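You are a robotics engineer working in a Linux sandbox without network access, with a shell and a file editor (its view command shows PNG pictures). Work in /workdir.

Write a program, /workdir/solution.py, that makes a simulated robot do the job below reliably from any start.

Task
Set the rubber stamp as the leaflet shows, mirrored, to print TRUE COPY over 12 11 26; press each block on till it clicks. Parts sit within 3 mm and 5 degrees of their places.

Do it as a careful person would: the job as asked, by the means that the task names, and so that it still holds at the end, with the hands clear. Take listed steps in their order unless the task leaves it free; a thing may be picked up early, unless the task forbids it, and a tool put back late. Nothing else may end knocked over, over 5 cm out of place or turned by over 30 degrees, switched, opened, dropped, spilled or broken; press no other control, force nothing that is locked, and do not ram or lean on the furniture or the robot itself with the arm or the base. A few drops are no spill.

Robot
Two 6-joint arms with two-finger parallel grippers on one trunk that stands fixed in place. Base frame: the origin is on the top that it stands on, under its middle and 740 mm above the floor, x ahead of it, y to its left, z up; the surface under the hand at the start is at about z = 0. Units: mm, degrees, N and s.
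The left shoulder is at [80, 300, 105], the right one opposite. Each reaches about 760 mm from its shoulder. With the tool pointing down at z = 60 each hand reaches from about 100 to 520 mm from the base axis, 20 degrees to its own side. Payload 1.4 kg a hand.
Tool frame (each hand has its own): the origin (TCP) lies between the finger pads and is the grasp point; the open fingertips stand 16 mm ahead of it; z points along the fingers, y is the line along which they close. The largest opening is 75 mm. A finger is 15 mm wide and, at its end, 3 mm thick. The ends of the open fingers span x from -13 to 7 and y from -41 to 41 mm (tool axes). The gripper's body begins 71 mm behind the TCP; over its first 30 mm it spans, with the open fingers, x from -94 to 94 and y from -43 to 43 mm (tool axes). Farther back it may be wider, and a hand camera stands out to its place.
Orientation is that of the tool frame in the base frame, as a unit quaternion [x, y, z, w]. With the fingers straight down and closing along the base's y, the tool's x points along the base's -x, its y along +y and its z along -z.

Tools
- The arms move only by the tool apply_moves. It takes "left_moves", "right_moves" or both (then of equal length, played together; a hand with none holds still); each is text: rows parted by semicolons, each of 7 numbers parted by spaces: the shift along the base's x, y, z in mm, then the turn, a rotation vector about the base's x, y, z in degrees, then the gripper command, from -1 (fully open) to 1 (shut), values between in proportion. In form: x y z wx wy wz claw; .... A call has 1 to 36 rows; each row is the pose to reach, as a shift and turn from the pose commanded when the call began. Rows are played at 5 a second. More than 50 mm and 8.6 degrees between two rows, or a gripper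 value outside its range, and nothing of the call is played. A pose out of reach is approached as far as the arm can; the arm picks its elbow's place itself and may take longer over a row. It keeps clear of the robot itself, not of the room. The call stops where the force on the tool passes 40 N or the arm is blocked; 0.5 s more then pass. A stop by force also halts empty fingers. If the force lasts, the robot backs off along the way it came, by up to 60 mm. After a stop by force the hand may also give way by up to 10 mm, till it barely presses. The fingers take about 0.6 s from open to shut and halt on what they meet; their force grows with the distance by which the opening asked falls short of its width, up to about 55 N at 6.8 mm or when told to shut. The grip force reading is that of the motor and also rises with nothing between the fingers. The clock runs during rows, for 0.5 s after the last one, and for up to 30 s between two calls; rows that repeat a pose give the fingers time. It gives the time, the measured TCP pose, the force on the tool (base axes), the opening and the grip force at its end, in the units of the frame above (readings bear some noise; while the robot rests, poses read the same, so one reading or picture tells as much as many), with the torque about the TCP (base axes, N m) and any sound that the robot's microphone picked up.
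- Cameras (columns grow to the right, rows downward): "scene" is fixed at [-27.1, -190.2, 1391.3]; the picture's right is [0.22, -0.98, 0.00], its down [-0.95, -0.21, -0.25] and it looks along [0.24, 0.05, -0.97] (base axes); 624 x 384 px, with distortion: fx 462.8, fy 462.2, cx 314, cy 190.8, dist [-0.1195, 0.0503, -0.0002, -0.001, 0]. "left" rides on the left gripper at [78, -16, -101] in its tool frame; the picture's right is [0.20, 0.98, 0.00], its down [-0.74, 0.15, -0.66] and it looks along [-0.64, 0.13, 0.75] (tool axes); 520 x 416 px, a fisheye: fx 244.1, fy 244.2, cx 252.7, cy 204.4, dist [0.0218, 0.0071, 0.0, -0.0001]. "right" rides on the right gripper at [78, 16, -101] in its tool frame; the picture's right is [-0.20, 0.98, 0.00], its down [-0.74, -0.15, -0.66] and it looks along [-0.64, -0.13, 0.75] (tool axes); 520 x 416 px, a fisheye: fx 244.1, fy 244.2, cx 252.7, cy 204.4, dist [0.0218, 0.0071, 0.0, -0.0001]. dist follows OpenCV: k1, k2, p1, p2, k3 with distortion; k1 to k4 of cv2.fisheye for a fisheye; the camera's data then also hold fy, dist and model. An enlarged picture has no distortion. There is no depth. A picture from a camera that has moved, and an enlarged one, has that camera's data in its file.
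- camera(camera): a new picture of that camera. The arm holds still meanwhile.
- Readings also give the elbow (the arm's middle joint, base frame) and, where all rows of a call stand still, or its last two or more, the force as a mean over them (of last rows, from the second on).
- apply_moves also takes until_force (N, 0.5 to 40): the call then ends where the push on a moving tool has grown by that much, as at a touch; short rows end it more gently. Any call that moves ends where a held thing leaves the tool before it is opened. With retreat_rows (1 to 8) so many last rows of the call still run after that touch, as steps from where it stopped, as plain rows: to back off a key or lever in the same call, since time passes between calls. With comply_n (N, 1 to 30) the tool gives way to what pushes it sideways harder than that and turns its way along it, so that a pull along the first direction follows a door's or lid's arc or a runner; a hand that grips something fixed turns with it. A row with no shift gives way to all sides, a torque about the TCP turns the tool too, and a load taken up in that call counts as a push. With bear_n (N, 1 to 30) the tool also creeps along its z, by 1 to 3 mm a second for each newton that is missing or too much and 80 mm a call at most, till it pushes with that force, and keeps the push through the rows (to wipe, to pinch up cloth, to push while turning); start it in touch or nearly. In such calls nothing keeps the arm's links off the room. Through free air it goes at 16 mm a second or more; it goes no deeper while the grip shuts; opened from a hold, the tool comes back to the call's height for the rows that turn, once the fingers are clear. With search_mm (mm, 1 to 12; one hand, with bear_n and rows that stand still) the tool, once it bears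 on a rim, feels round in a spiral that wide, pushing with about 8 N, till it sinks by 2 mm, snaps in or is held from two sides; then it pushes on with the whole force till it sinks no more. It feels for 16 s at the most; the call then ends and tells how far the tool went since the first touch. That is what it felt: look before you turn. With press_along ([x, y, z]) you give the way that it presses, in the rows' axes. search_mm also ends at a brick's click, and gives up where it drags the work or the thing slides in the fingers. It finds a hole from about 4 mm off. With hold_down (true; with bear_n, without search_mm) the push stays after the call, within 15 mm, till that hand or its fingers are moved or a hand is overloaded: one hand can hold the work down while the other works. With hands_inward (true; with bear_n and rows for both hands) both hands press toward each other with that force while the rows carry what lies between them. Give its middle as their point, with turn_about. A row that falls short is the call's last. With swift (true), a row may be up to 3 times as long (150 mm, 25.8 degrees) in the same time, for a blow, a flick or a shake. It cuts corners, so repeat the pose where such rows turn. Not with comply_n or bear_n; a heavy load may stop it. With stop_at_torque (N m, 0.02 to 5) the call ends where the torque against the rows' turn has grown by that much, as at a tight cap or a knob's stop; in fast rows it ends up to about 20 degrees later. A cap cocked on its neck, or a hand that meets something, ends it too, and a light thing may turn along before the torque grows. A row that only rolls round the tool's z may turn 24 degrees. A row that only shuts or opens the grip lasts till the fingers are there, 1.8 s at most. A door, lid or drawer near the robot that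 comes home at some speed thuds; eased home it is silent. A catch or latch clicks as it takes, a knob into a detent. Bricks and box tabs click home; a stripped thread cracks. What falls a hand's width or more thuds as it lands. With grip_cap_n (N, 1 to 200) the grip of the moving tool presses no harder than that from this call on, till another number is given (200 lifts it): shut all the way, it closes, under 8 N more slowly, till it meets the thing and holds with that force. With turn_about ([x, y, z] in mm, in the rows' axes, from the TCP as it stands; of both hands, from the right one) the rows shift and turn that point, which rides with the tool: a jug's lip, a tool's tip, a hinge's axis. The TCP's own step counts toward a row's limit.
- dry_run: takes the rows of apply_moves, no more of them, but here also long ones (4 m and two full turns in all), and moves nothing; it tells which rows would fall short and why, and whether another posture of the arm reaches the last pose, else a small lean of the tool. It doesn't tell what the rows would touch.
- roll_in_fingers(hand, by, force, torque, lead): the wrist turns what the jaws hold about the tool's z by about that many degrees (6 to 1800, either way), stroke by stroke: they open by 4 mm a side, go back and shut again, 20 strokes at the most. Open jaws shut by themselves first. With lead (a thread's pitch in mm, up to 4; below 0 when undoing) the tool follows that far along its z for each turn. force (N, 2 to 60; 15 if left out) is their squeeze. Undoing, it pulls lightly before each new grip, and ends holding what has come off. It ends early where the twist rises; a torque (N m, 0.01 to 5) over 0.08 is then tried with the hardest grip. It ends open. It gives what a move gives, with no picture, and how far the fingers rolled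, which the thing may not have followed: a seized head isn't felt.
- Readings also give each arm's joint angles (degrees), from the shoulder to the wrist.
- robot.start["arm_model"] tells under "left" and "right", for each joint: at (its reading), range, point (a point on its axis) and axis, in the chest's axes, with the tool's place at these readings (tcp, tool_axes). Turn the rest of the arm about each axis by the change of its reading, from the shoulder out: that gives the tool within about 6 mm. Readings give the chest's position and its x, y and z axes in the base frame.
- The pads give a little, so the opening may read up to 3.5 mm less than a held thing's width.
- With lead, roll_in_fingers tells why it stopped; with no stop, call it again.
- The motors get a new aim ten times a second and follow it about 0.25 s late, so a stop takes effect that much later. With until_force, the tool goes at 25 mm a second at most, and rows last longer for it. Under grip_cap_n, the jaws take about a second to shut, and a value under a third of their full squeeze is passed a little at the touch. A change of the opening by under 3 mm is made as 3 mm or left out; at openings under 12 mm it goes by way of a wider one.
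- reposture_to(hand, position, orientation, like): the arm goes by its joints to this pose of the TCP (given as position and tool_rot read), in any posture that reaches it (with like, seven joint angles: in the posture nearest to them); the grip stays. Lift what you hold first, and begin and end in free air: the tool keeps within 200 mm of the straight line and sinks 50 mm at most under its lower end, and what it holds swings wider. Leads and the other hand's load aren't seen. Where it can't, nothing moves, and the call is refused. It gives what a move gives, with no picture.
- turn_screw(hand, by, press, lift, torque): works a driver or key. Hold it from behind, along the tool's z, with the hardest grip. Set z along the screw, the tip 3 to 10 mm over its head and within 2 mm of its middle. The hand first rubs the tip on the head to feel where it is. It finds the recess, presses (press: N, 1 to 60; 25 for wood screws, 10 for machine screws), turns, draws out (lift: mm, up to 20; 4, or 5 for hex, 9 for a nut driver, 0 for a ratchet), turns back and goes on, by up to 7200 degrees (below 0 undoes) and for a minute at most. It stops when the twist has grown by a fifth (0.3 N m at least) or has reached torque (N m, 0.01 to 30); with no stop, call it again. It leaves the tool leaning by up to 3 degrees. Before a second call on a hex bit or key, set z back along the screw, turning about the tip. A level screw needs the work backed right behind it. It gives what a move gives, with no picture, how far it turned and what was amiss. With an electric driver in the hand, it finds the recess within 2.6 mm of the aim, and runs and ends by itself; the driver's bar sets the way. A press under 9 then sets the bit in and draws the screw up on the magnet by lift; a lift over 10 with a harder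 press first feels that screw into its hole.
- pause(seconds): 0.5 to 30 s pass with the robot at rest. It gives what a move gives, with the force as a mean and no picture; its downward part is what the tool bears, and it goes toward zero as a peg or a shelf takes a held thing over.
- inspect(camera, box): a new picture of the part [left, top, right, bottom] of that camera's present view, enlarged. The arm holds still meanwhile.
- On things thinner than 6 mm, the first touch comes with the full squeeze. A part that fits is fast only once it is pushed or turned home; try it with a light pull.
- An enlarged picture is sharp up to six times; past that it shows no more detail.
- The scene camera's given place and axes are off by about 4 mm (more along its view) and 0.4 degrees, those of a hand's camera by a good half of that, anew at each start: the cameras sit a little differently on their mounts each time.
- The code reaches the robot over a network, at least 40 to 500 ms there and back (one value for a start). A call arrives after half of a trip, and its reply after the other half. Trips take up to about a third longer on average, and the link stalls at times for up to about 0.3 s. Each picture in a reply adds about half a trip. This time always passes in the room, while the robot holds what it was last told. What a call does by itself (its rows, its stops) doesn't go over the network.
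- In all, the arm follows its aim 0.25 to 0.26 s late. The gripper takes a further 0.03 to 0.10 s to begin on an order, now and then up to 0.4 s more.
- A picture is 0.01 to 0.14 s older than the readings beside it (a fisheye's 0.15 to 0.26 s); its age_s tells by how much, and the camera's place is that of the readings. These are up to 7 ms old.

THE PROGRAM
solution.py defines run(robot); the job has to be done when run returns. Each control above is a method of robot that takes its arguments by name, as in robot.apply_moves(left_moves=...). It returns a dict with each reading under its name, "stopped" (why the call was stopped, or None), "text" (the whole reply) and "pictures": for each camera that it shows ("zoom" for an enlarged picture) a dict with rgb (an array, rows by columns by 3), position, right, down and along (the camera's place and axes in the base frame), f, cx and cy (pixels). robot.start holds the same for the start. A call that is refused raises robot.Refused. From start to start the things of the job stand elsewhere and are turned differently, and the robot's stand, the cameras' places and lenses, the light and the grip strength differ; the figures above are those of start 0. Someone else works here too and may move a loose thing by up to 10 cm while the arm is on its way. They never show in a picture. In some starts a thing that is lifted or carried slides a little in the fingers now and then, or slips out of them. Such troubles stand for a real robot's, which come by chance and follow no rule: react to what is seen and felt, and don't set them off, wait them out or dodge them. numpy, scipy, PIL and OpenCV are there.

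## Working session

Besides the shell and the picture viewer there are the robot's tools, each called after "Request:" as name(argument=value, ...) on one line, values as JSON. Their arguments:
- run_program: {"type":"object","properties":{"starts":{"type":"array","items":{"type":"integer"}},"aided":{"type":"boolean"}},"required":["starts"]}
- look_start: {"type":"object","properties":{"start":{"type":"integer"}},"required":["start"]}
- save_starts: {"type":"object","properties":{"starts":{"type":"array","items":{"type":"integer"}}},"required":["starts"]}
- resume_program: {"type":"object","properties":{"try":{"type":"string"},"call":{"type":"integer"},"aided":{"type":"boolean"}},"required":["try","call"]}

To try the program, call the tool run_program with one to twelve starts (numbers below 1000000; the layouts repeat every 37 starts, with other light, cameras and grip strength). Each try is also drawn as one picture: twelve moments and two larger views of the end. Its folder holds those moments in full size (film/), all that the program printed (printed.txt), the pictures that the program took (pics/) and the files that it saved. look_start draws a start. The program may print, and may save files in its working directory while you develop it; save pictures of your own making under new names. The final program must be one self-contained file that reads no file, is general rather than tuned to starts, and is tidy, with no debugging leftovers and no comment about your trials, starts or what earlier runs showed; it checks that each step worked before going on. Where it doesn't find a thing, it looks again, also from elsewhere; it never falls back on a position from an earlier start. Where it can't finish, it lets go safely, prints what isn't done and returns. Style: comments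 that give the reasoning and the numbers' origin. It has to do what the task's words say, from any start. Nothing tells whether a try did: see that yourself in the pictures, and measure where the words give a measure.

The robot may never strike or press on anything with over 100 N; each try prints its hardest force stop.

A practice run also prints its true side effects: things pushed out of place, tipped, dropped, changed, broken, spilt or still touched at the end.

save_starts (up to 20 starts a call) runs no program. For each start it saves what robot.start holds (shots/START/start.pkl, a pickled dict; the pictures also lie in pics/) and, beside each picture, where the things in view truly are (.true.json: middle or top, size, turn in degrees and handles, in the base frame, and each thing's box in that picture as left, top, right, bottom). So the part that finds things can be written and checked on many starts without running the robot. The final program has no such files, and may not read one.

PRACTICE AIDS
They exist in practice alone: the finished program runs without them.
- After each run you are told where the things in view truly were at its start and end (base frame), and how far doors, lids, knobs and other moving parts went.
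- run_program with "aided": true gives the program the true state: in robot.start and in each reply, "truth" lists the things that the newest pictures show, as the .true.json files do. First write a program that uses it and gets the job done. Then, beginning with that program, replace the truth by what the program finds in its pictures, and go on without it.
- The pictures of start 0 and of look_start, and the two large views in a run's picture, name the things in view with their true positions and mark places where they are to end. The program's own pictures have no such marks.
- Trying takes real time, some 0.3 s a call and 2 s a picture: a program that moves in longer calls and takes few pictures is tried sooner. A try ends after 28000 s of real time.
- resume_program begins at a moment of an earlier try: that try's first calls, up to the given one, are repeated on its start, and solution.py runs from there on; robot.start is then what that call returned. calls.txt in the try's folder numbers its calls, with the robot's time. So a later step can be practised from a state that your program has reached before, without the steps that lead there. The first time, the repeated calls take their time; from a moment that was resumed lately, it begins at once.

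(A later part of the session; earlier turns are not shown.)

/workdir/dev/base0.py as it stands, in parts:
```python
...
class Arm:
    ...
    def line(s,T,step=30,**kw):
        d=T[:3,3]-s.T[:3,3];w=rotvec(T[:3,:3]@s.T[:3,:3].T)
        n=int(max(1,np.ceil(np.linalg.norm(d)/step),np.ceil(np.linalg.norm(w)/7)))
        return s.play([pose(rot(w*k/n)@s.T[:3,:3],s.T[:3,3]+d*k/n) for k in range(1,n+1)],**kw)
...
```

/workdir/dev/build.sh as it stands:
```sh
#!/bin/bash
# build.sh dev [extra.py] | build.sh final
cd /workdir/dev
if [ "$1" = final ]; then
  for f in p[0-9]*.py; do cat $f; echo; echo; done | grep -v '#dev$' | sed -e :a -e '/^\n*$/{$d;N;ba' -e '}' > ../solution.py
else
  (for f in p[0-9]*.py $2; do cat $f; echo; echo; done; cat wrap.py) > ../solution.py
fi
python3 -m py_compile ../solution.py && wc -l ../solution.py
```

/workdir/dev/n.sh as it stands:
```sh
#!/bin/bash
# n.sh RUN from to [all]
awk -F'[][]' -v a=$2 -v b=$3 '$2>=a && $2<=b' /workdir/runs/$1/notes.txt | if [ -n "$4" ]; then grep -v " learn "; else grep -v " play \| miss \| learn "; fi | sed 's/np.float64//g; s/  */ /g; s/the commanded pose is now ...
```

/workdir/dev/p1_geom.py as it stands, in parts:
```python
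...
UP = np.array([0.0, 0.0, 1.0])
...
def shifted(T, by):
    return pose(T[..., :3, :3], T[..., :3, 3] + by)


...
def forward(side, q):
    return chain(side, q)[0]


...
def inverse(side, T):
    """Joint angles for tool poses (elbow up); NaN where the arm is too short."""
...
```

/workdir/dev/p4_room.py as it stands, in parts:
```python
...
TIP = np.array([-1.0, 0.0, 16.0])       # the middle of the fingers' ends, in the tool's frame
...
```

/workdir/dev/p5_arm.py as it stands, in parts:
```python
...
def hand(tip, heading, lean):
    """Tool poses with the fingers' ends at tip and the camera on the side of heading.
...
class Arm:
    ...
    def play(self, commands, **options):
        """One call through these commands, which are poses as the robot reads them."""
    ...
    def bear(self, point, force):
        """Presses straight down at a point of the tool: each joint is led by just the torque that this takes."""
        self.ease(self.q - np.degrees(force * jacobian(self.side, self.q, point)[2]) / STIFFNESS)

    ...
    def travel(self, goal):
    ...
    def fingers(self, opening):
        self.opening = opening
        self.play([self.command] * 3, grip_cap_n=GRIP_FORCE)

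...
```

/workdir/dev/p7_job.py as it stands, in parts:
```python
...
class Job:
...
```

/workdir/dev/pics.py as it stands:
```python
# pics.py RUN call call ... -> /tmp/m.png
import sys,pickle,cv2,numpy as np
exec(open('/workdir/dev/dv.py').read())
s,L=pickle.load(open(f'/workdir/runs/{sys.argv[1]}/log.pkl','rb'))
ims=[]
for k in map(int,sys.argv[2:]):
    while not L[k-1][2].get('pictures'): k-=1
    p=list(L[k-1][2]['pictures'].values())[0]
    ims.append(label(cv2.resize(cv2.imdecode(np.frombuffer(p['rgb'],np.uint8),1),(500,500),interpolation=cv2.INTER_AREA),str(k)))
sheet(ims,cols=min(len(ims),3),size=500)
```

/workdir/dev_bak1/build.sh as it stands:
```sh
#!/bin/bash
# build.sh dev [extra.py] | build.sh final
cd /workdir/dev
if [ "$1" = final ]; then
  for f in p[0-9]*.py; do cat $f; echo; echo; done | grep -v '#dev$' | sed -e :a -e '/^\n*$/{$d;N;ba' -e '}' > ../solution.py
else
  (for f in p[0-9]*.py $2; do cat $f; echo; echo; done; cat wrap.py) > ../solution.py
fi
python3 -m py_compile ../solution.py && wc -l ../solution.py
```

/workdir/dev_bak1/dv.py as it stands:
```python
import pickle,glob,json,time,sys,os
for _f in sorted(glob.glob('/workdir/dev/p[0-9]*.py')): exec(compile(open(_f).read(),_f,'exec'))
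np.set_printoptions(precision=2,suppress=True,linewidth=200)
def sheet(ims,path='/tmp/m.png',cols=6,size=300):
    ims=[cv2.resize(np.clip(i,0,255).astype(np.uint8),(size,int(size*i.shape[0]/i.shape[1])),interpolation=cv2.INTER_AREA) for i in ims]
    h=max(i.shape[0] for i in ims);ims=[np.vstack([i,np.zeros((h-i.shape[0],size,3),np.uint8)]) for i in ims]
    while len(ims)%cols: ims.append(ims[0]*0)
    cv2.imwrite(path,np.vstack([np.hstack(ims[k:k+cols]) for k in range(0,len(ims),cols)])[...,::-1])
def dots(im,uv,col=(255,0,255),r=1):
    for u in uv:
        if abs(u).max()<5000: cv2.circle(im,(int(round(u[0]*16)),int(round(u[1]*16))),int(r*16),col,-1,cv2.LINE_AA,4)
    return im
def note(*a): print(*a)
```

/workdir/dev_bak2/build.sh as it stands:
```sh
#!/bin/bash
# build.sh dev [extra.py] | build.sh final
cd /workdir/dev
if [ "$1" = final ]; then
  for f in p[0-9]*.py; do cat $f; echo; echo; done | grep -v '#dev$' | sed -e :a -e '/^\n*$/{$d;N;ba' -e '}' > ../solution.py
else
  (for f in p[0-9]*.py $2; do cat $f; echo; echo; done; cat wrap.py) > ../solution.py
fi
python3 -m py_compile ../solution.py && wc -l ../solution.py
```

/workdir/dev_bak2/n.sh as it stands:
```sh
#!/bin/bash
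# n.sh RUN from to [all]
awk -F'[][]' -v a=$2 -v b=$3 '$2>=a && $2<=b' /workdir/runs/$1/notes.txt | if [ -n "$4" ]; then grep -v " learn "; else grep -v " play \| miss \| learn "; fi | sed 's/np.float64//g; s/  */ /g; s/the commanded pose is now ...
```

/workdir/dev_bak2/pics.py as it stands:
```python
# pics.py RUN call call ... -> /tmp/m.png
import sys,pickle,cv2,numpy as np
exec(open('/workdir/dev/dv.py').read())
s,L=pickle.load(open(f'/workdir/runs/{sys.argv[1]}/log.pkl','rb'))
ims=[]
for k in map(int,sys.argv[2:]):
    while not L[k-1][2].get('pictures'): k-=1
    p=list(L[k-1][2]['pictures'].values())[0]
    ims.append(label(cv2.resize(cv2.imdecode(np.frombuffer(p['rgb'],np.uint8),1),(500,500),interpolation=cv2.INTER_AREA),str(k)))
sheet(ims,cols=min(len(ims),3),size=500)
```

View /workdir/runs/018_start0/film.png

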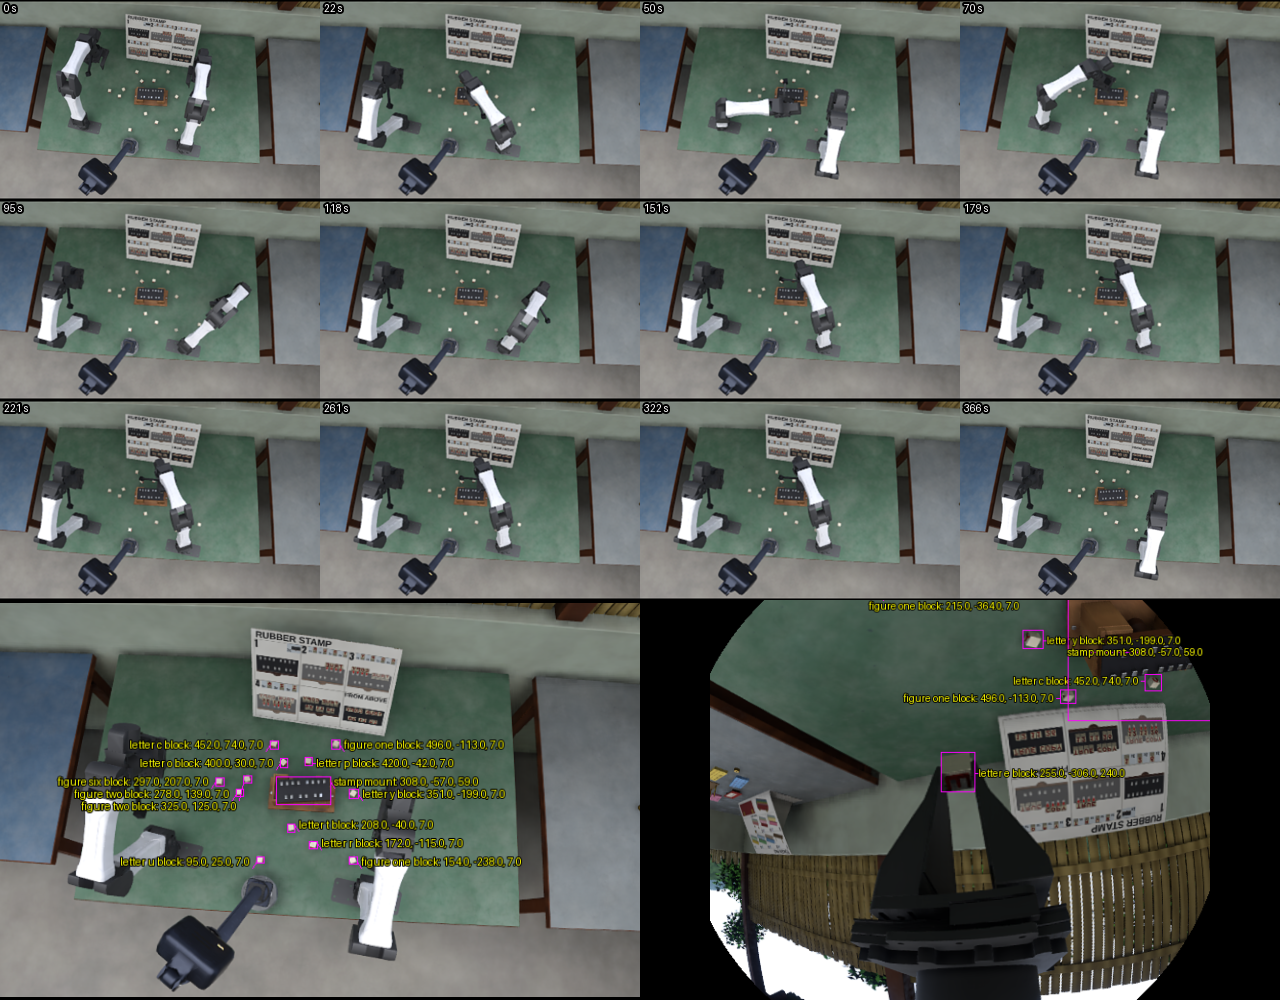

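```bash
cd /workdir/dev; for s in 3 5 21; do echo == $s; ./n.sh 018_start$s 40 900 | grep "bear\|TROUBLE\|held\|off \|mount" | cut -c1-130 | head -24; done; ./n.sh 018_start0 255 256 a | head -4;  grep -B6 "passed its" ../runs/018_start21/notes.txt | cut -c1-170 | head -8
```

```text
== 3
[53] mount 0.93 237 [-1.4 -1.22 0.76 -0.69 0.09 0.33] [0.22 0.04 0.16 0.13 0.08 0.05]
[53] held 0.94 40 [ 0.28 0.34 0.76 0.15 -0.68 -0. ] [0.98 0.2 0.85 0.88 0.9 0.99]
[53] off [ 1.34 -0.6 34.9 0.78 -0.85 -0.37] tip [-0.43 -0.34 1.01] reach 10.9
[203] bear 14 [-1.1 -2.6 11.8] [-0.35 -0.76 -1.83]
[204] bear 26 [-2.5 -1.6 23.3] [-1.9 -3.12 -5.6 ]
[205] bear 34 [-2.8 -2.4 29.2] [ -2.99 -4.11 -12.16]
[206] bear 36 [-2.1 -2.1 34.6] [ -3.1 -3.51 -12.64]
[213] bear 14 [-0.4 -0.9 12.1] [-0.35 -0.47 -1.63]
[214] bear 26 [-2.3 -1.6 23.1] [-2.13 -2.82 -5.56]
[215] bear 34 [ 0.9 1.8 32.5] [ -2.52 -3.47 -11.13]
[216] bear 36 [-2. -0.4 32.7] [ -2.94 -3.16 -11.78]
[222] bear 14 [-3.4 -1.7 10.6] [-1.06 -1.04 -1.93]
[223] bear 26 [-0.6 -1.2 22.7] [-2.63 -3.05 -5.98]
[224] bear 34 [-1.1 -1.4 29.8] [ -3.31 -3.29 -11.06]
[225] bear 36 [-1.9 -1.9 32.5] [ -3.63 -3.2 -11.78]
[232] bear 14 [ 2.2 1.1 13.9] [-0.7 -0.37 -3.87]
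[233] bear 26 [ 3. 1.8 24.9] [-3.25 -1.82 -7.91]
[234] bear 34 [ 1.3 1.8 32.6] [ -4.02 -2.45 -13.55]
[235] bear 36 [-1.2 -1.7 33.6] [ -4.25 -2.36 -14.46]
[241] bear 14 [-1.2 -0.3 11.4] [-0.97 -0.78 -1.57]
[242] bear 26 [-1.9 -1.4 23.1] [-2.58 -3.07 -5.69]
[243] bear 34 [-1.9 -2.3 29.9] [ -3.34 -3.3 -11.14]
[244] bear 36 [-0.3 -0.6 35.4] [ -3.44 -3.22 -11.66]
[250] bear 14 [ 1.1 1.6 16.5] [-0.43 -0.74 -1.73]
== 5
[40] mount 0.9 202 [-0.86 1.22 -0.32 0.41 -0.49 -0.25] [0.27 0.14 0.26 0.17 0.18 0.19]
[40] held 0.35 10 [ 0.24 -0.03 2.09 0.16 0.68 -0.01] [1.97 0.34 0.49 1.04 2.93 1.18]
[40] TROUBLE the block is not plain to see in the fingers
[43] held 0.41 13 [-0.07 -0.66 1.9 -0.19 0.69 0.26] [1.97 0.29 0.49 1. 2.93 1.17]
[56] mount 0.91 203 [-0.07 0.32 -0.56 0.08 -0.53 -0.16] [0.27 0.14 0.25 0.17 0.17 0.18]
[56] held 0.38 11 [-0.06 -0.43 1.32 0.15 0.49 0.12] [1.95 0.34 0.5 1.03 2.93 1.17]
[56] TROUBLE the block is not plain to see in the fingers
[59] held 0.35 10 [-0.02 -0.46 1.43 -0.09 0.52 0.17] [1.97 0.37 0.5 1.03 2.93 1.18]
[74] mount 0.94 207 [ 0.05 -0.07 -0.34 0.06 -0.36 -0.12] [0.27 0.15 0.24 0.16 0.17 0.18]
[74] held 0.4 13 [ 0.1 -0.44 2.22 0.12 0.78 0.13] [1.96 0.26 0.5 1.04 2.93 1.17]
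[74] TROUBLE the block is not plain to see in the fingers
[77] held 0.65 12 [-2.22 -0.37 1.34 0.21 2.54 0.08] [1.38 0.23 0.48 0.96 2.63 1.16]
[92] mount 0.91 202 [ 0.77 -0.52 -0.16 -0.02 -0.24 -0.1 ] [0.27 0.15 0.24 0.16 0.17 0.19]
[92] held 0.38 12 [ 0.05 -0.49 2.09 0.1 0.74 0.16] [1.96 0.28 0.5 1.03 2.93 1.17]
[92] TROUBLE the block is not plain to see in the fingers
[95] held 0.57 10 [-1.69 -0.35 1.04 0.15 1.93 0.08] [1.42 0.24 0.49 0.93 2.65 1.16]
[109] mount 0.93 203 [-0.3 0.24 -0.33 -0.15 -0.15 0.01] [0.26 0.14 0.23 0.17 0.16 0.18]
[109] held 0.37 11 [ 0.16 -0.32 2.4 0.33 0.82 0.07] [1.97 0.33 0.49 1.02 2.93 1.17]
[109] TROUBLE the block is not plain to see in the fingers
[112] held 0.88 19 [ 0.91 -0.75 0.42 0.02 -1.28 0.21] [1.37 0.22 0.56 0.79 2.32 1.15]
[125] mount 0.93 205 [-0.04 -0.16 -0.41 0.02 -0.15 0.04] [0.27 0.14 0.24 0.16 0.17 0.18]
[125] held 0.86 16 [ 0.55 0. 0.54 -0.08 -0.34 0.05] [1.3 0.7 0.52 0.79 2.44 1.18]
[125] off [ 1.83 1.59 39.58 0.34 -1.02 -0.09] tip [-0.59 0. -1.93] reach 3.7
[298] bear 14 [-0.2 0. 14. ] [-2.61 -1.06 -4.68]
== 21
[41] held 0.93 29 [-1.41 -0. -1.05 -0.07 0.07 -0.01] [0.88 0.7 0.34 0.65 2.95 1.2 ]
[56] held 0.78 32 [ 0.38 -0.57 1.22 0.69 -0.11 -0.03] [0.24 0.75 1.34 0.64 1.08 0.89]
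[71] mount 0.88 177 [-0.27 -0.52 0.73 -1.11 -0.4 0.26] [0.24 0.05 0.21 0.17 0.13 0.07]
[71] held 0.76 29 [-0.06 0.04 0.65 0. -1.24 -0.09] [0.92 0.24 1.05 1. 0.82 0.97]
[71] off [-0.5 -0.36 33.6 0.81 -1.06 -0.03] tip [ 1.14 -0.04 -0.09] reach 10.7
[247] bear 14 [-1. -0.6 11.7] [ 0.32 0.65 -0.77]
[248] bear 26 [ 0.4 -0.1 23.9] [ 0.24 0.44 -2.09]
[249] bear 34 [-1.9 -0.4 30.6] [-1.4 -1.06 -7.9 ]
[250] bear 36 [-3. -1.3 34.1] [-2.12 -0.22 -8.22]
[256] bear 14 [ 1.2 -0.1 16.2] [ 0.4 -0.17 -0.46]
[257] bear 26 [-1. 0.1 24. ] [ 0.61 0.22 -1.14]
[258] bear 34 [-2.1 -0.3 29.5] [-0.31 -0.89 -5.98]
[259] bear 36 [-3.5 -1.2 33. ] [-0.65 -0.21 -6.84]
[264] bear 14 [-0.7 -0.5 12.8] [ 0.34 0.53 -0.69]
[265] bear 26 [-1. 0.3 26.4] [ 0.58 -0.09 -1.52]
[266] bear 34 [-0.9 -0.3 31.4] [-0.65 -0.64 -5.9 ]
[267] bear 36 [-2.2 0.2 34.8] [-0.65 -0.45 -6.13]
[274] bear 14 [-0.6 -0.8 12.2] [ 0.33 0.27 -0.45]
[275] bear 26 [-0.7 0.6 23.9] [ 0.38 0.29 -1.46]
[276] bear 34 [-0.8 0.1 29.5] [-1.03 -0.5 -6.01]
[277] bear 36 [-1.9 -1.2 33.9] [-1.26 -0.18 -6.2 ]
[284] bear 14 [-1. -1.4 12.2] [ 0.24 0.91 -0.68]
[285] bear 26 [-1.3 -0.2 25.3] [ 0.3 0.73 -1.71]
[286] bear 34 [-2.9 -1.4 28.9] [-0.61 -0.23 -6.43]
[255] play right 3 {} lead [-0.13 7.3 5.2 -5.05 4.92 1.05] F [ 0.4 2.7 30.2] w 17.3 
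[255] bear 34 [ 0.4 2.7 30.2] [ 0.33 -1.21 -8.44]
[256] play right 2 {} lead [ 0. -0. 0. 0. 0. 0.] F [0.4 0.7 3.7] w 17.3 stopped in row 1 (right hand): the force on the tool passed its limit at 63 N (the readings are from after the stop); 
[256] TROUBLE the right arm stopped: stopped in row 1 (right hand): the force on the tool passed its limit at 63 N (the readings are from after the stop); 
[552]    play right 3 {} lead [ 0.02  2.94  2.18 -2.46  0.32 -0.47] F [-0.8 -0.5 12.1] w 17.2 
[552]    bear 14 [-0.8 -0.5 12.1] [ 0.21  0.01 -0.71]
[553]    play right 3 {} lead [-0.06  5.57  4.11 -4.74  0.49 -0.67] F [-2.8 -1.7 23.2] w 17.2 
[553]    bear 26 [-2.8 -1.7 23.2] [ 0.39 -0.   -1.21]
[554]    play right 3 {} lead [-0.03  6.73  4.95 -6.2   0.61 -1.13] F [-3.8 -2.1 27.9] w 17.2 
[554]    bear 34 [-3.8 -2.1 27.9] [-0.91 -1.24 -6.54]
[555]    play right 2 {} lead [ 0.  0. -0.  0.  0.  0.] F [0.  1.  0.2] w 17.5 stopped in row 2 (right hand): the force on the tool passed its limit at 56 N (the readings
[555] TROUBLE the right arm stopped: stopped in row 2 (right hand): the force on the tool passed its limit at 56 N (the readings are from after the stop); the commanded p
```

```bash
cd /workdir/dev; python3 pics.py 018_start0 10 12 14 16 20 56
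```

```text
(no output)
```

View /tmp/m.png

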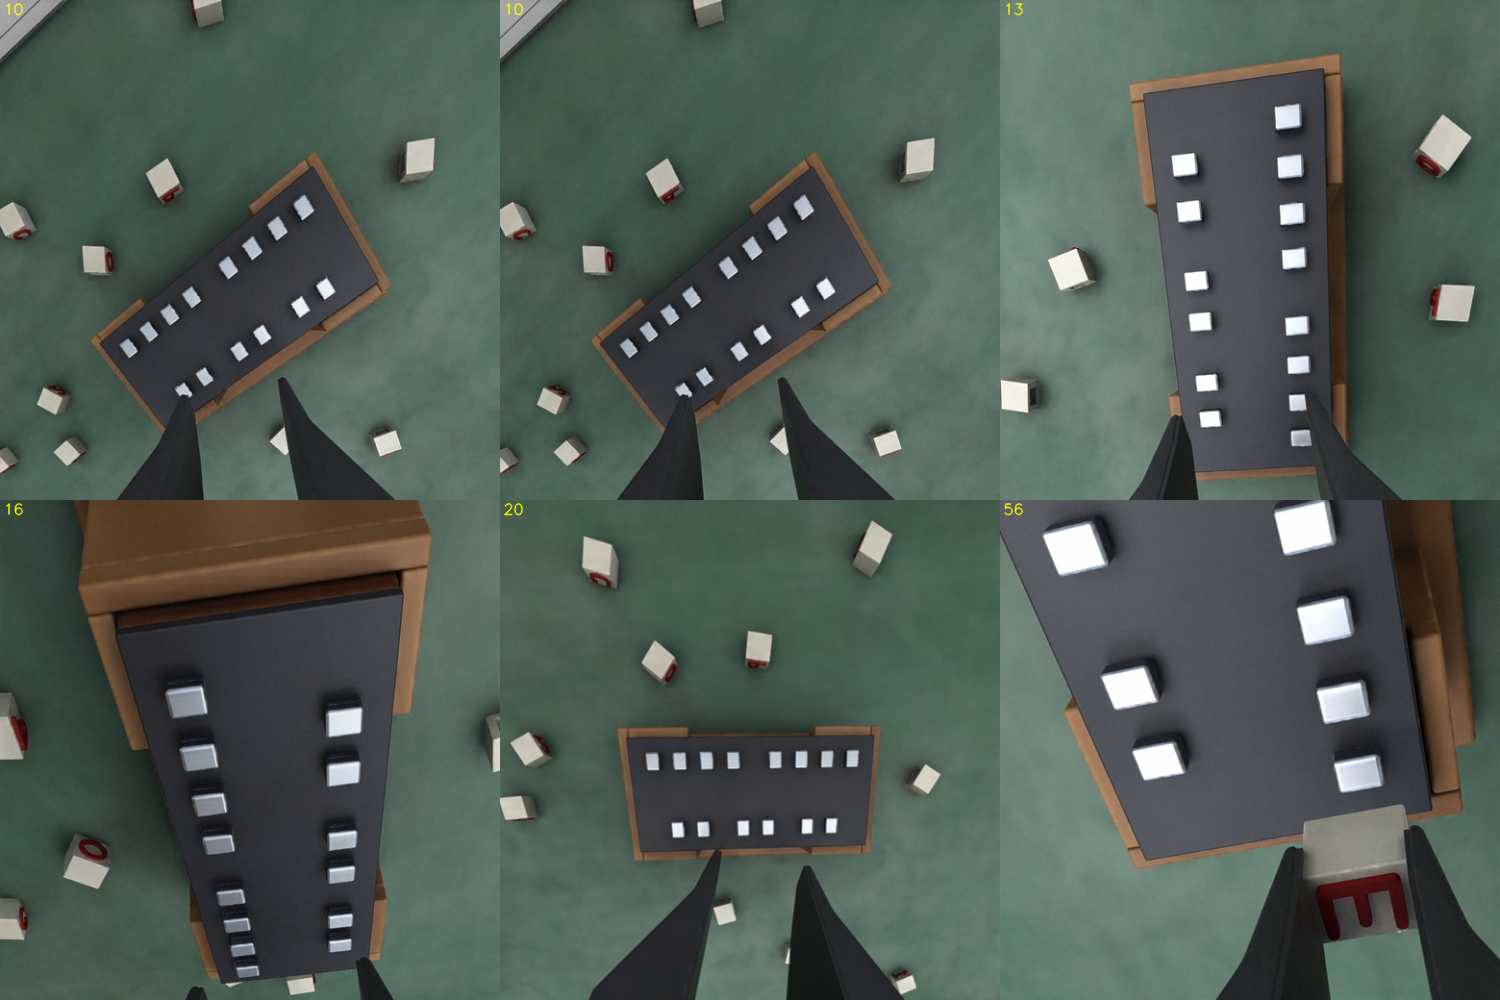

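```bash
cd /workdir/dev; cat > /tmp/a.py <<'E'
import pickle
for run,ks in (('018_start0',(252,255,256,257)),('018_start21',(551,554,555,556))):
    s,L=pickle.load(open(f'../runs/{run}/log.pkl','rb'))
    for k in ks:
        n,kw,r=L[k-1]; print(k,r['time'],r['right_position'],r['right_joint angles'],r['right_wrist_force'],r.get('right_mean force'),r['right_finger_force'],kw['right_moves'][:110])
E
python3 - < /tmp/a.py; cat > /tmp/a.py <<'E'
import re,numpy as np
np.set_printoptions(precision=1,suppress=True,linewidth=200)
import matplotlib; matplotlib.use('Agg'); import matplotlib.pyplot as plt
fig,ax=plt.subplots(1,4,figsize=(16,3.5))
for a,s in zip(ax,(0,3,5,21)):
    R=[[float(x) for x in re.findall(r'-?\d+\.?\d*',l)] for l in open(f'../runs/018_start{s}/notes.txt') if ' peck ' in l][:36]
    R=np.array(R)
    a.scatter(R[:,3],R[:,4],c=R[:,8],vmin=0,vmax=9,cmap='jet')
    for r in R: a.text(r[3],r[4],'%.1f'%r[8],fontsize=8); a.plot(r[[3,6]],r[[4,7]],'k',lw=.3)
    a.set_title(str(s)); a.set_aspect('equal')
plt.tight_layout(); plt.savefig('/tmp/m.png',dpi=100)
E
python3 - < /tmp/a.py
```

```text
252 355.8 [341.2, -91.4, 111.1] [31.4, 22.0, 0.0, 81.0, 86.4, 93.0, 113.2] [-2.0, -0.9, 2.6] None 31.5 -1.410 -0.474 -8.277 -0.711 1.761 -0.165 1.000; -1.418 -0.478 -13.105 -1.151 2.479 -0.167 1.000; -1.418 -0.478
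255 359.9 [341.4, -92.3, 102.2] [31.6, 23.0, 0.0, 81.7, 85.7, 93.8, 113.4] [0.4, 2.7, 30.2] None 31.8 -0.582 -2.072 -9.495 -1.119 0.473 0.132 1.000; -1.389 -4.292 -18.915 -2.237 0.943 0.277 1.000; -1.389 -4.292 -
256 360.6 [340.8, -91.5, 108.0] [31.6, 22.4, 0.0, 81.2, 86.2, 93.5, 113.3] [0.4, 0.7, 3.7] None 31.8 0.944 0.098 -9.038 -0.561 0.113 0.108 1.000; 0.944 0.098 -9.038 -0.561 0.113 0.108 1.000
257 365.1 [248.2, -301.3, 260.4] [-0.2, -31.6, 0.0, 98.6, 77.3, 90.2, 0.1] [0.8, 1.5, 1.7] None 31.1 -0.572 -7.156 10.499 2.127 -1.027 2.960 1.000; -1.582 -16.139 22.132 3.724 -2.239 6.802 1.000; -3.598 -27.801 
551 736.8 [312.6, -96.1, 109.0] [38.7, 18.4, 0.0, 86.2, 75.0, 79.6, -42.0] [-1.5, -0.7, 0.4] None 32.5 -1.408 2.462 -9.128 -0.339 1.929 0.033 1.000; -1.402 2.466 -14.378 -0.953 2.699 0.025 1.000; -1.402 2.466 -14.
554 740.5 [311.9, -97.1, 102.6] [38.8, 19.2, 0.0, 86.6, 74.9, 79.8, -42.2] [-3.8, -2.1, 27.9] None 32.7 -0.352 -0.607 -7.726 -0.532 0.530 0.269 1.000; -0.858 -1.339 -15.432 -1.062 1.062 0.539 1.000; -0.858 -1.339 -
555 741.8 [311.8, -96.5, 100.1] [38.9, 19.5, 0.0, 86.9, 74.5, 79.8, -42.1] [0.0, 1.0, 0.2] None 35.0 1.245 0.809 -8.979 -0.194 0.162 0.201 1.000; 1.245 0.809 -8.979 -0.194 0.162 0.201 1.000
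556 742.8 [311.8, -96.7, 102.5] [38.9, 19.6, 0.0, 86.2, 75.2, 79.9, -42.1] [-1.4, -1.4, -1.7] None 35.0 0.382 0.301 8.068 0.121 -0.150 -0.000 1.000; 0.382 0.301 8.068 0.121 -0.150 -0.000 1.000Traceback (most recent call last):
  File "<stdin>", line 3, in <module>
ModuleNotFoundError: No module named 'matplotlib'
```

```bash
cd /workdir/dev; cat > /tmp/a.py <<'E'
import re,numpy as np,cv2
ims=[]
for s in (0,3,5,21):
    R=[[float(x) for x in re.findall(r'-?\d+\.?\d*',l)] for l in open(f'../runs/018_start{s}/notes.txt') if ' peck ' in l][:36]
    R=np.array(R); im=np.full((320,400,3),255,np.uint8)
    P=lambda x,y:(int(200+45*x),int(160-45*y))
    for k in range(-4,5): cv2.line(im,P(k,-4),P(k,4),(220,)*3 if k else (120,)*3); cv2.line(im,P(-5,k),P(5,k),(220,)*3 if k else (120,)*3)
    for r in R:
        c=(0,0,255) if r[8]<np.median(R[:,8])-2 else (0,0,0)
        cv2.line(im,P(r[3],r[4]),P(r[6],r[7]),(200,150,0)); cv2.circle(im,P(r[3],r[4]),3,c,-1); cv2.putText(im,'%.1f'%r[8],P(r[3]+.05,r[4]+.05),0,0.4,c)
    cv2.putText(im,str(s),(4,16),0,0.6,(0,100,0),2); ims.append(im)
cv2.imwrite('/tmp/m.png',np.hstack(ims))
E
python3 - < /tmp/a.py
```

```text
(no output)
```

View /tmp/m.png

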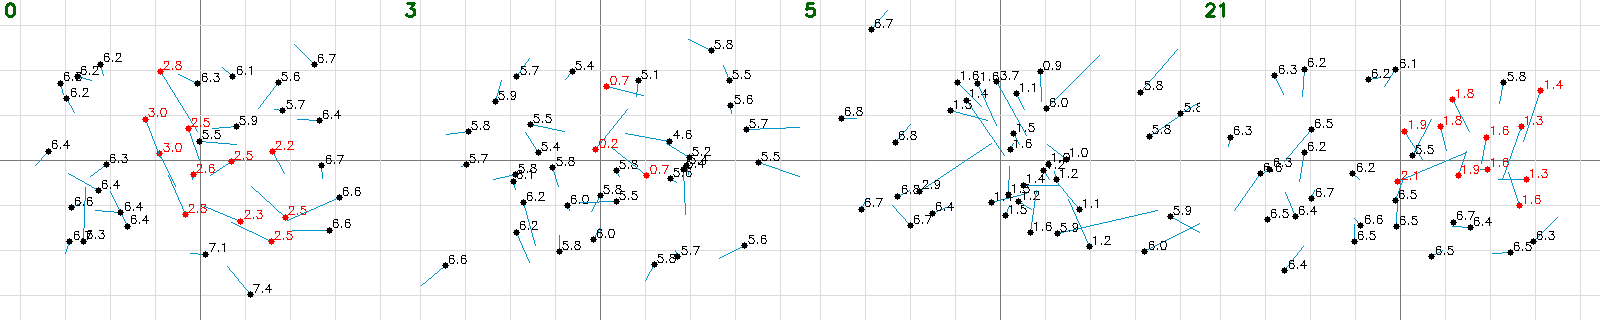

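```bash
cd /workdir/dev; python3 pics.py 018_start5 40 43 125; cat > exp_k.py <<'E'
def run(robot):
    job=Job(robot)
    arm=job.arms[0]
    for x,y,h,l in ((400,-330,180,0),):
        T=hand(np.array([x,y,25.]),h,l)
        arm.travel(arm.inverse(T)); arm.fingers(0)
        arm.play([shifted(arm.command,-d*UP) for d in (10,20,30,40,50)],until_force=6)
        z=arm.T[2,3]
        for F in (10,20,23,26,29,32,35,35,29,23,18,14,3):
            arm.bear(TIP,F); print(F,arm.force[2],round(arm.T[2,3]-z,1),end=' | ')
        arm.play([shifted(forward(arm.side,arm.q),d*UP) for d in (0,10,30)])
E
./build.sh dev exp_k.py
```

```text
2004 ../solution.py
```

View /tmp/m.png

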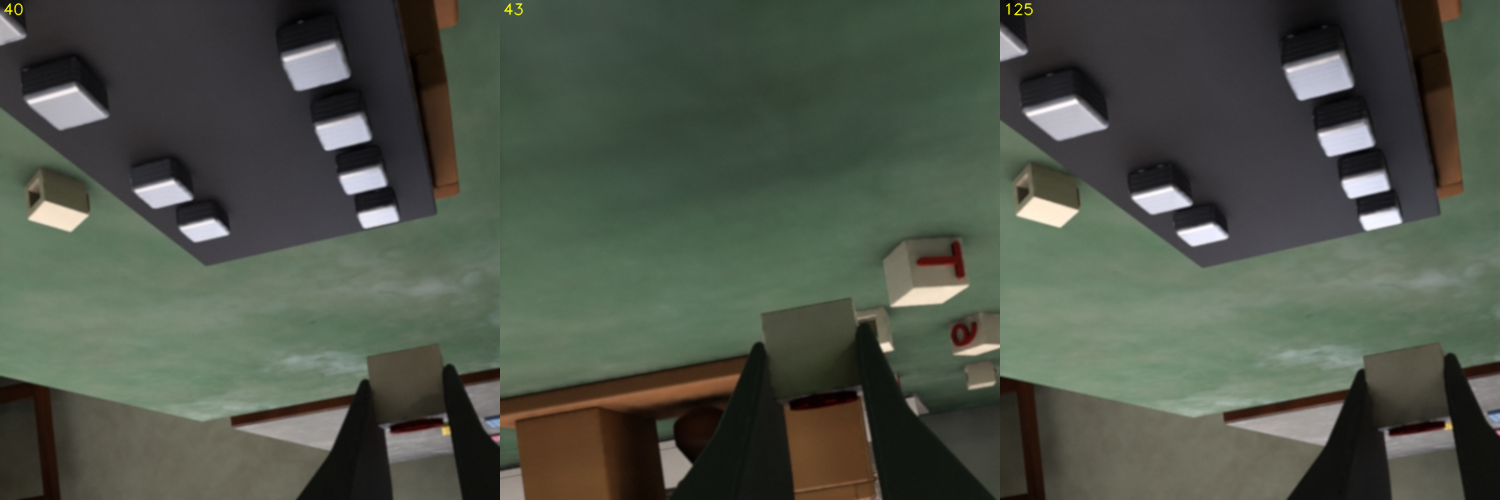

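Request:
run_program(starts=[0])

```text
start 0: the program ran to its end; ended at 24 s after 18 calls; force stops 0; side effects: none; picture: runs/019_start0/film.png
truly, at the start (base frame, mm): letter t block middle [208.0, -40.0, 7.0], turned 112.0 degrees; letter r block middle [172.0, -115.0, 7.0], turned 178.0 degrees; letter u block middle [95.0, 25.0, 7.0], turned -85.0 degrees; letter e block middle [322.0, -429.0, 7.0], turned -53.0 degrees; letter c block middle [452.0, 74.0, 7.0], turned 176.0 degrees; letter o block middle [400.0, 30.0, 7.0], turned -119.0 degrees; letter p block middle [420.0, -42.0, 7.0], turned -179.0 degrees; letter y block middle [351.0, -199.0, 7.0], turned -111.0 degrees; figure one block middle [215.0, -364.0, 7.0], turned 7.0 degrees; figure two block middle [278.0, 139.0, 7.0], turned -166.0 degrees; figure one block middle [154.0, -238.0, 7.0], turned 32.0 degrees; figure one block middle [496.0, -113.0, 7.0], turned 75.0 degrees; figure two block middle [325.0, 125.0, 7.0], turned -55.0 degrees; figure six block middle [297.0, 207.0, 7.0], turned -173.0 degrees; stamp mount middle [314.0, -49.0, 51.0], turned -81.0 degrees; leaflet middle [640.0, -40.0, 133.0], turned -87.0 degrees
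truly, at the end (base frame, mm): letter t block middle [208.0, -40.0, 7.0], turned 112.0 degrees; letter r block middle [172.0, -115.0, 7.0], turned 178.0 degrees; letter u block middle [95.0, 25.0, 7.0], turned -85.0 degrees; letter e block middle [322.0, -429.0, 7.0], turned -53.0 degrees; letter c block middle [452.0, 74.0, 7.0], turned 176.0 degrees; letter o block middle [400.0, 30.0, 7.0], turned -119.0 degrees; letter p block middle [420.0, -42.0, 7.0], turned -179.0 degrees; letter y block middle [351.0, -199.0, 7.0], turned -111.0 degrees; figure two block middle [278.0, 139.0, 7.0], turned -166.0 degrees; figure one block middle [154.0, -238.0, 7.0], turned 32.0 degrees; figure one block middle [496.0, -113.0, 7.0], turned 75.0 degrees; figure two block middle [325.0, 125.0, 7.0], turned -55.0 degrees; figure six block middle [297.0, 207.0, 7.0], turned -173.0 degrees; stamp mount middle [314.0, -49.0, 51.0], turned -81.0 degrees; leaflet middle [640.0, -40.0, 133.0], turned -87.0 degrees
10 6.1 -1.6 | 20 18.8 -3.3 | 23 21.6 -3.7 | 26 25.8 -4.5 | 29 28.1 -5.0 | 32 29.1 -7.8 | 35 33.1 -10.1 | 35 34.5 -10.4 | 29 30.0 -7.9 | 23 23.8 -4.0 | 18 17.9 -3.1 | 14 15.6 -2.4 | 3 6.6 -0.8 | calls 18 real s 27 cpu 1
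```

```bash
cd /workdir/dev; ./n.sh 018_start5 296 310 a | grep -v settle | uniq | cut -c1-170 | head -30; ./n.sh 015_start1 361 400 | grep -v settle | cut -c1-150 | head -30
```

```text
[296] play right 2 {} lead [-0.04 -0.05 0.1 1.88 -0.04 0.04] F [ 0.3 -0.9 0. ] w 17.3 
[297] play right 3 {} lead [-0.04 1.1 0.04 0.17 -0.18 -0.11] F [-3.5 -1.8 1.6] w 17.3 
[297] peck [-0.5 0. ] [-0.36 0.45 6.17] [0.12 0.76 0.85] [-3.5 -1.8 1.6]
[298] play right 7 {} lead [ 0.02 5.29 3.6 9.17 -3.08 0.21] F [-0.2 0. 14. ] w 17.3 
[298] bear 14 [-0.2 0. 14. ] [-2.61 -1.06 -4.68]
[299] play right 7 {} lead [-0.02 9.06 7.22 16.61 -6.14 -0.1 ] F [ 0.9 1.8 22.5] w 17.3 
[299] bear 26 [ 0.9 1.8 22.5] [ -5.27 -2.14 -15.68]
[300] play right 5 {} lead [ 0. 0. -0. 0. 0. 0.] F [-0.1 -0.6 0.5] w 17.3 stopped in row 5 (right hand): the arm was blocked; 
[300] TROUBLE the right arm stopped: stopped in row 5 (right hand): the arm was blocked; 
[301] play right 2 {} lead [ 0.13 -0.2 -0.09 -0.07 0.19 -0.1 ] F [-3.3 -1.9 0.6] w 17.3 
[301] miss [-0.13 0.65 -0.43 0.63 -0.19 0.1 ] [-0.35 -1.06 -4.78]
[302] play right 24 {} lead [-1.26 0.57 -4.23 4.91 -4.13 -1.31] F [0.9 0. 0.3] w 17.5 
[302] miss [ 1. -1.36 4.75 -4.35 3.58 0.86] [-10.84 -1.21 -17.37]
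[303] held 0.89 18 [ 0.55 -0.06 0.42 0.17 -0.43 -0.01] [1.29 0.67 0.52 0.75 2.42 1.17]
[304] play right 3 {} lead [-1.05 1.48 -4.55 4.8 -3.93 -0.95] F [-0.2 1. 0.4] w 17.5 
[304] miss [-0.02 -0.71 1.23 -5.36 1.91 -0.21] [13.2 -8.34 -2.92]
[305] play right 5 {} lead [-0.9 1.99 -4.52 6.03 -4.32 -0.11] F [-0.8 0.4 0.9] w 17.5 
[305] miss [-0.15 -0.69 0.38 -3.75 1.5 0.29] [11.86 -7.69 0.56]
[305] down [11.86 -7.69 -0.44] up [ 0.02 -0.06 1. ]
[306] play right 3 {'grip_cap_n': 35.0} lead [-0.84 1.47 -3.87 5.81 -3.91 -0.01] F [-1.1 -0.4 2.8] w 35.5 
[307] play right 4 {} lead [-0.81 0.53 -5.41 5.28 -3.71 -0.28] F [ 0.1 -0.5 -1.1] w 35.5 
[307] miss [-0.03 -1.31 3.6 -3.95 -0.2 0.27] [-3.42 1.2 -6.9 ]
[308] play right 4 {} lead [-0.77 0.86 -5.67 5.2 -3.63 -0.25] F [ 0.2 0.5 -1.3] w 35.5 
[308] miss [-0.04 -1.62 3.44 -3.85 -0.08 -0.04] [-1.95 0.49 -5.11]
[308] TROUBLE a move of the right arm was refused: row 1 steps farther than a row can; nothing moved
[309] play right 16 {} lead [ 0.37 0.74 -4.56 0.56 -0.16 1.86] F [-0.3 -1.5 -2. ] w 35.5 
[309] miss [-0.11 -1.23 3.96 0. 0.71 -1.4 ] [ -8.27 -3.46 -16.95]
[310] play left 2 {} lead [ 0.04 0.4 -0.67 0.58 -0.37 -0.21] F [-0.2 -1. -0.9] w 35.0 
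[310] miss [-0.32 -0.07 0.17 -0.16 -0.08 -0.21] [ 0.23 0.97 -0.39]
[363] TROUBLE the right arm stopped: stopped in row 6 (right hand): the held thing left the tool; 
```

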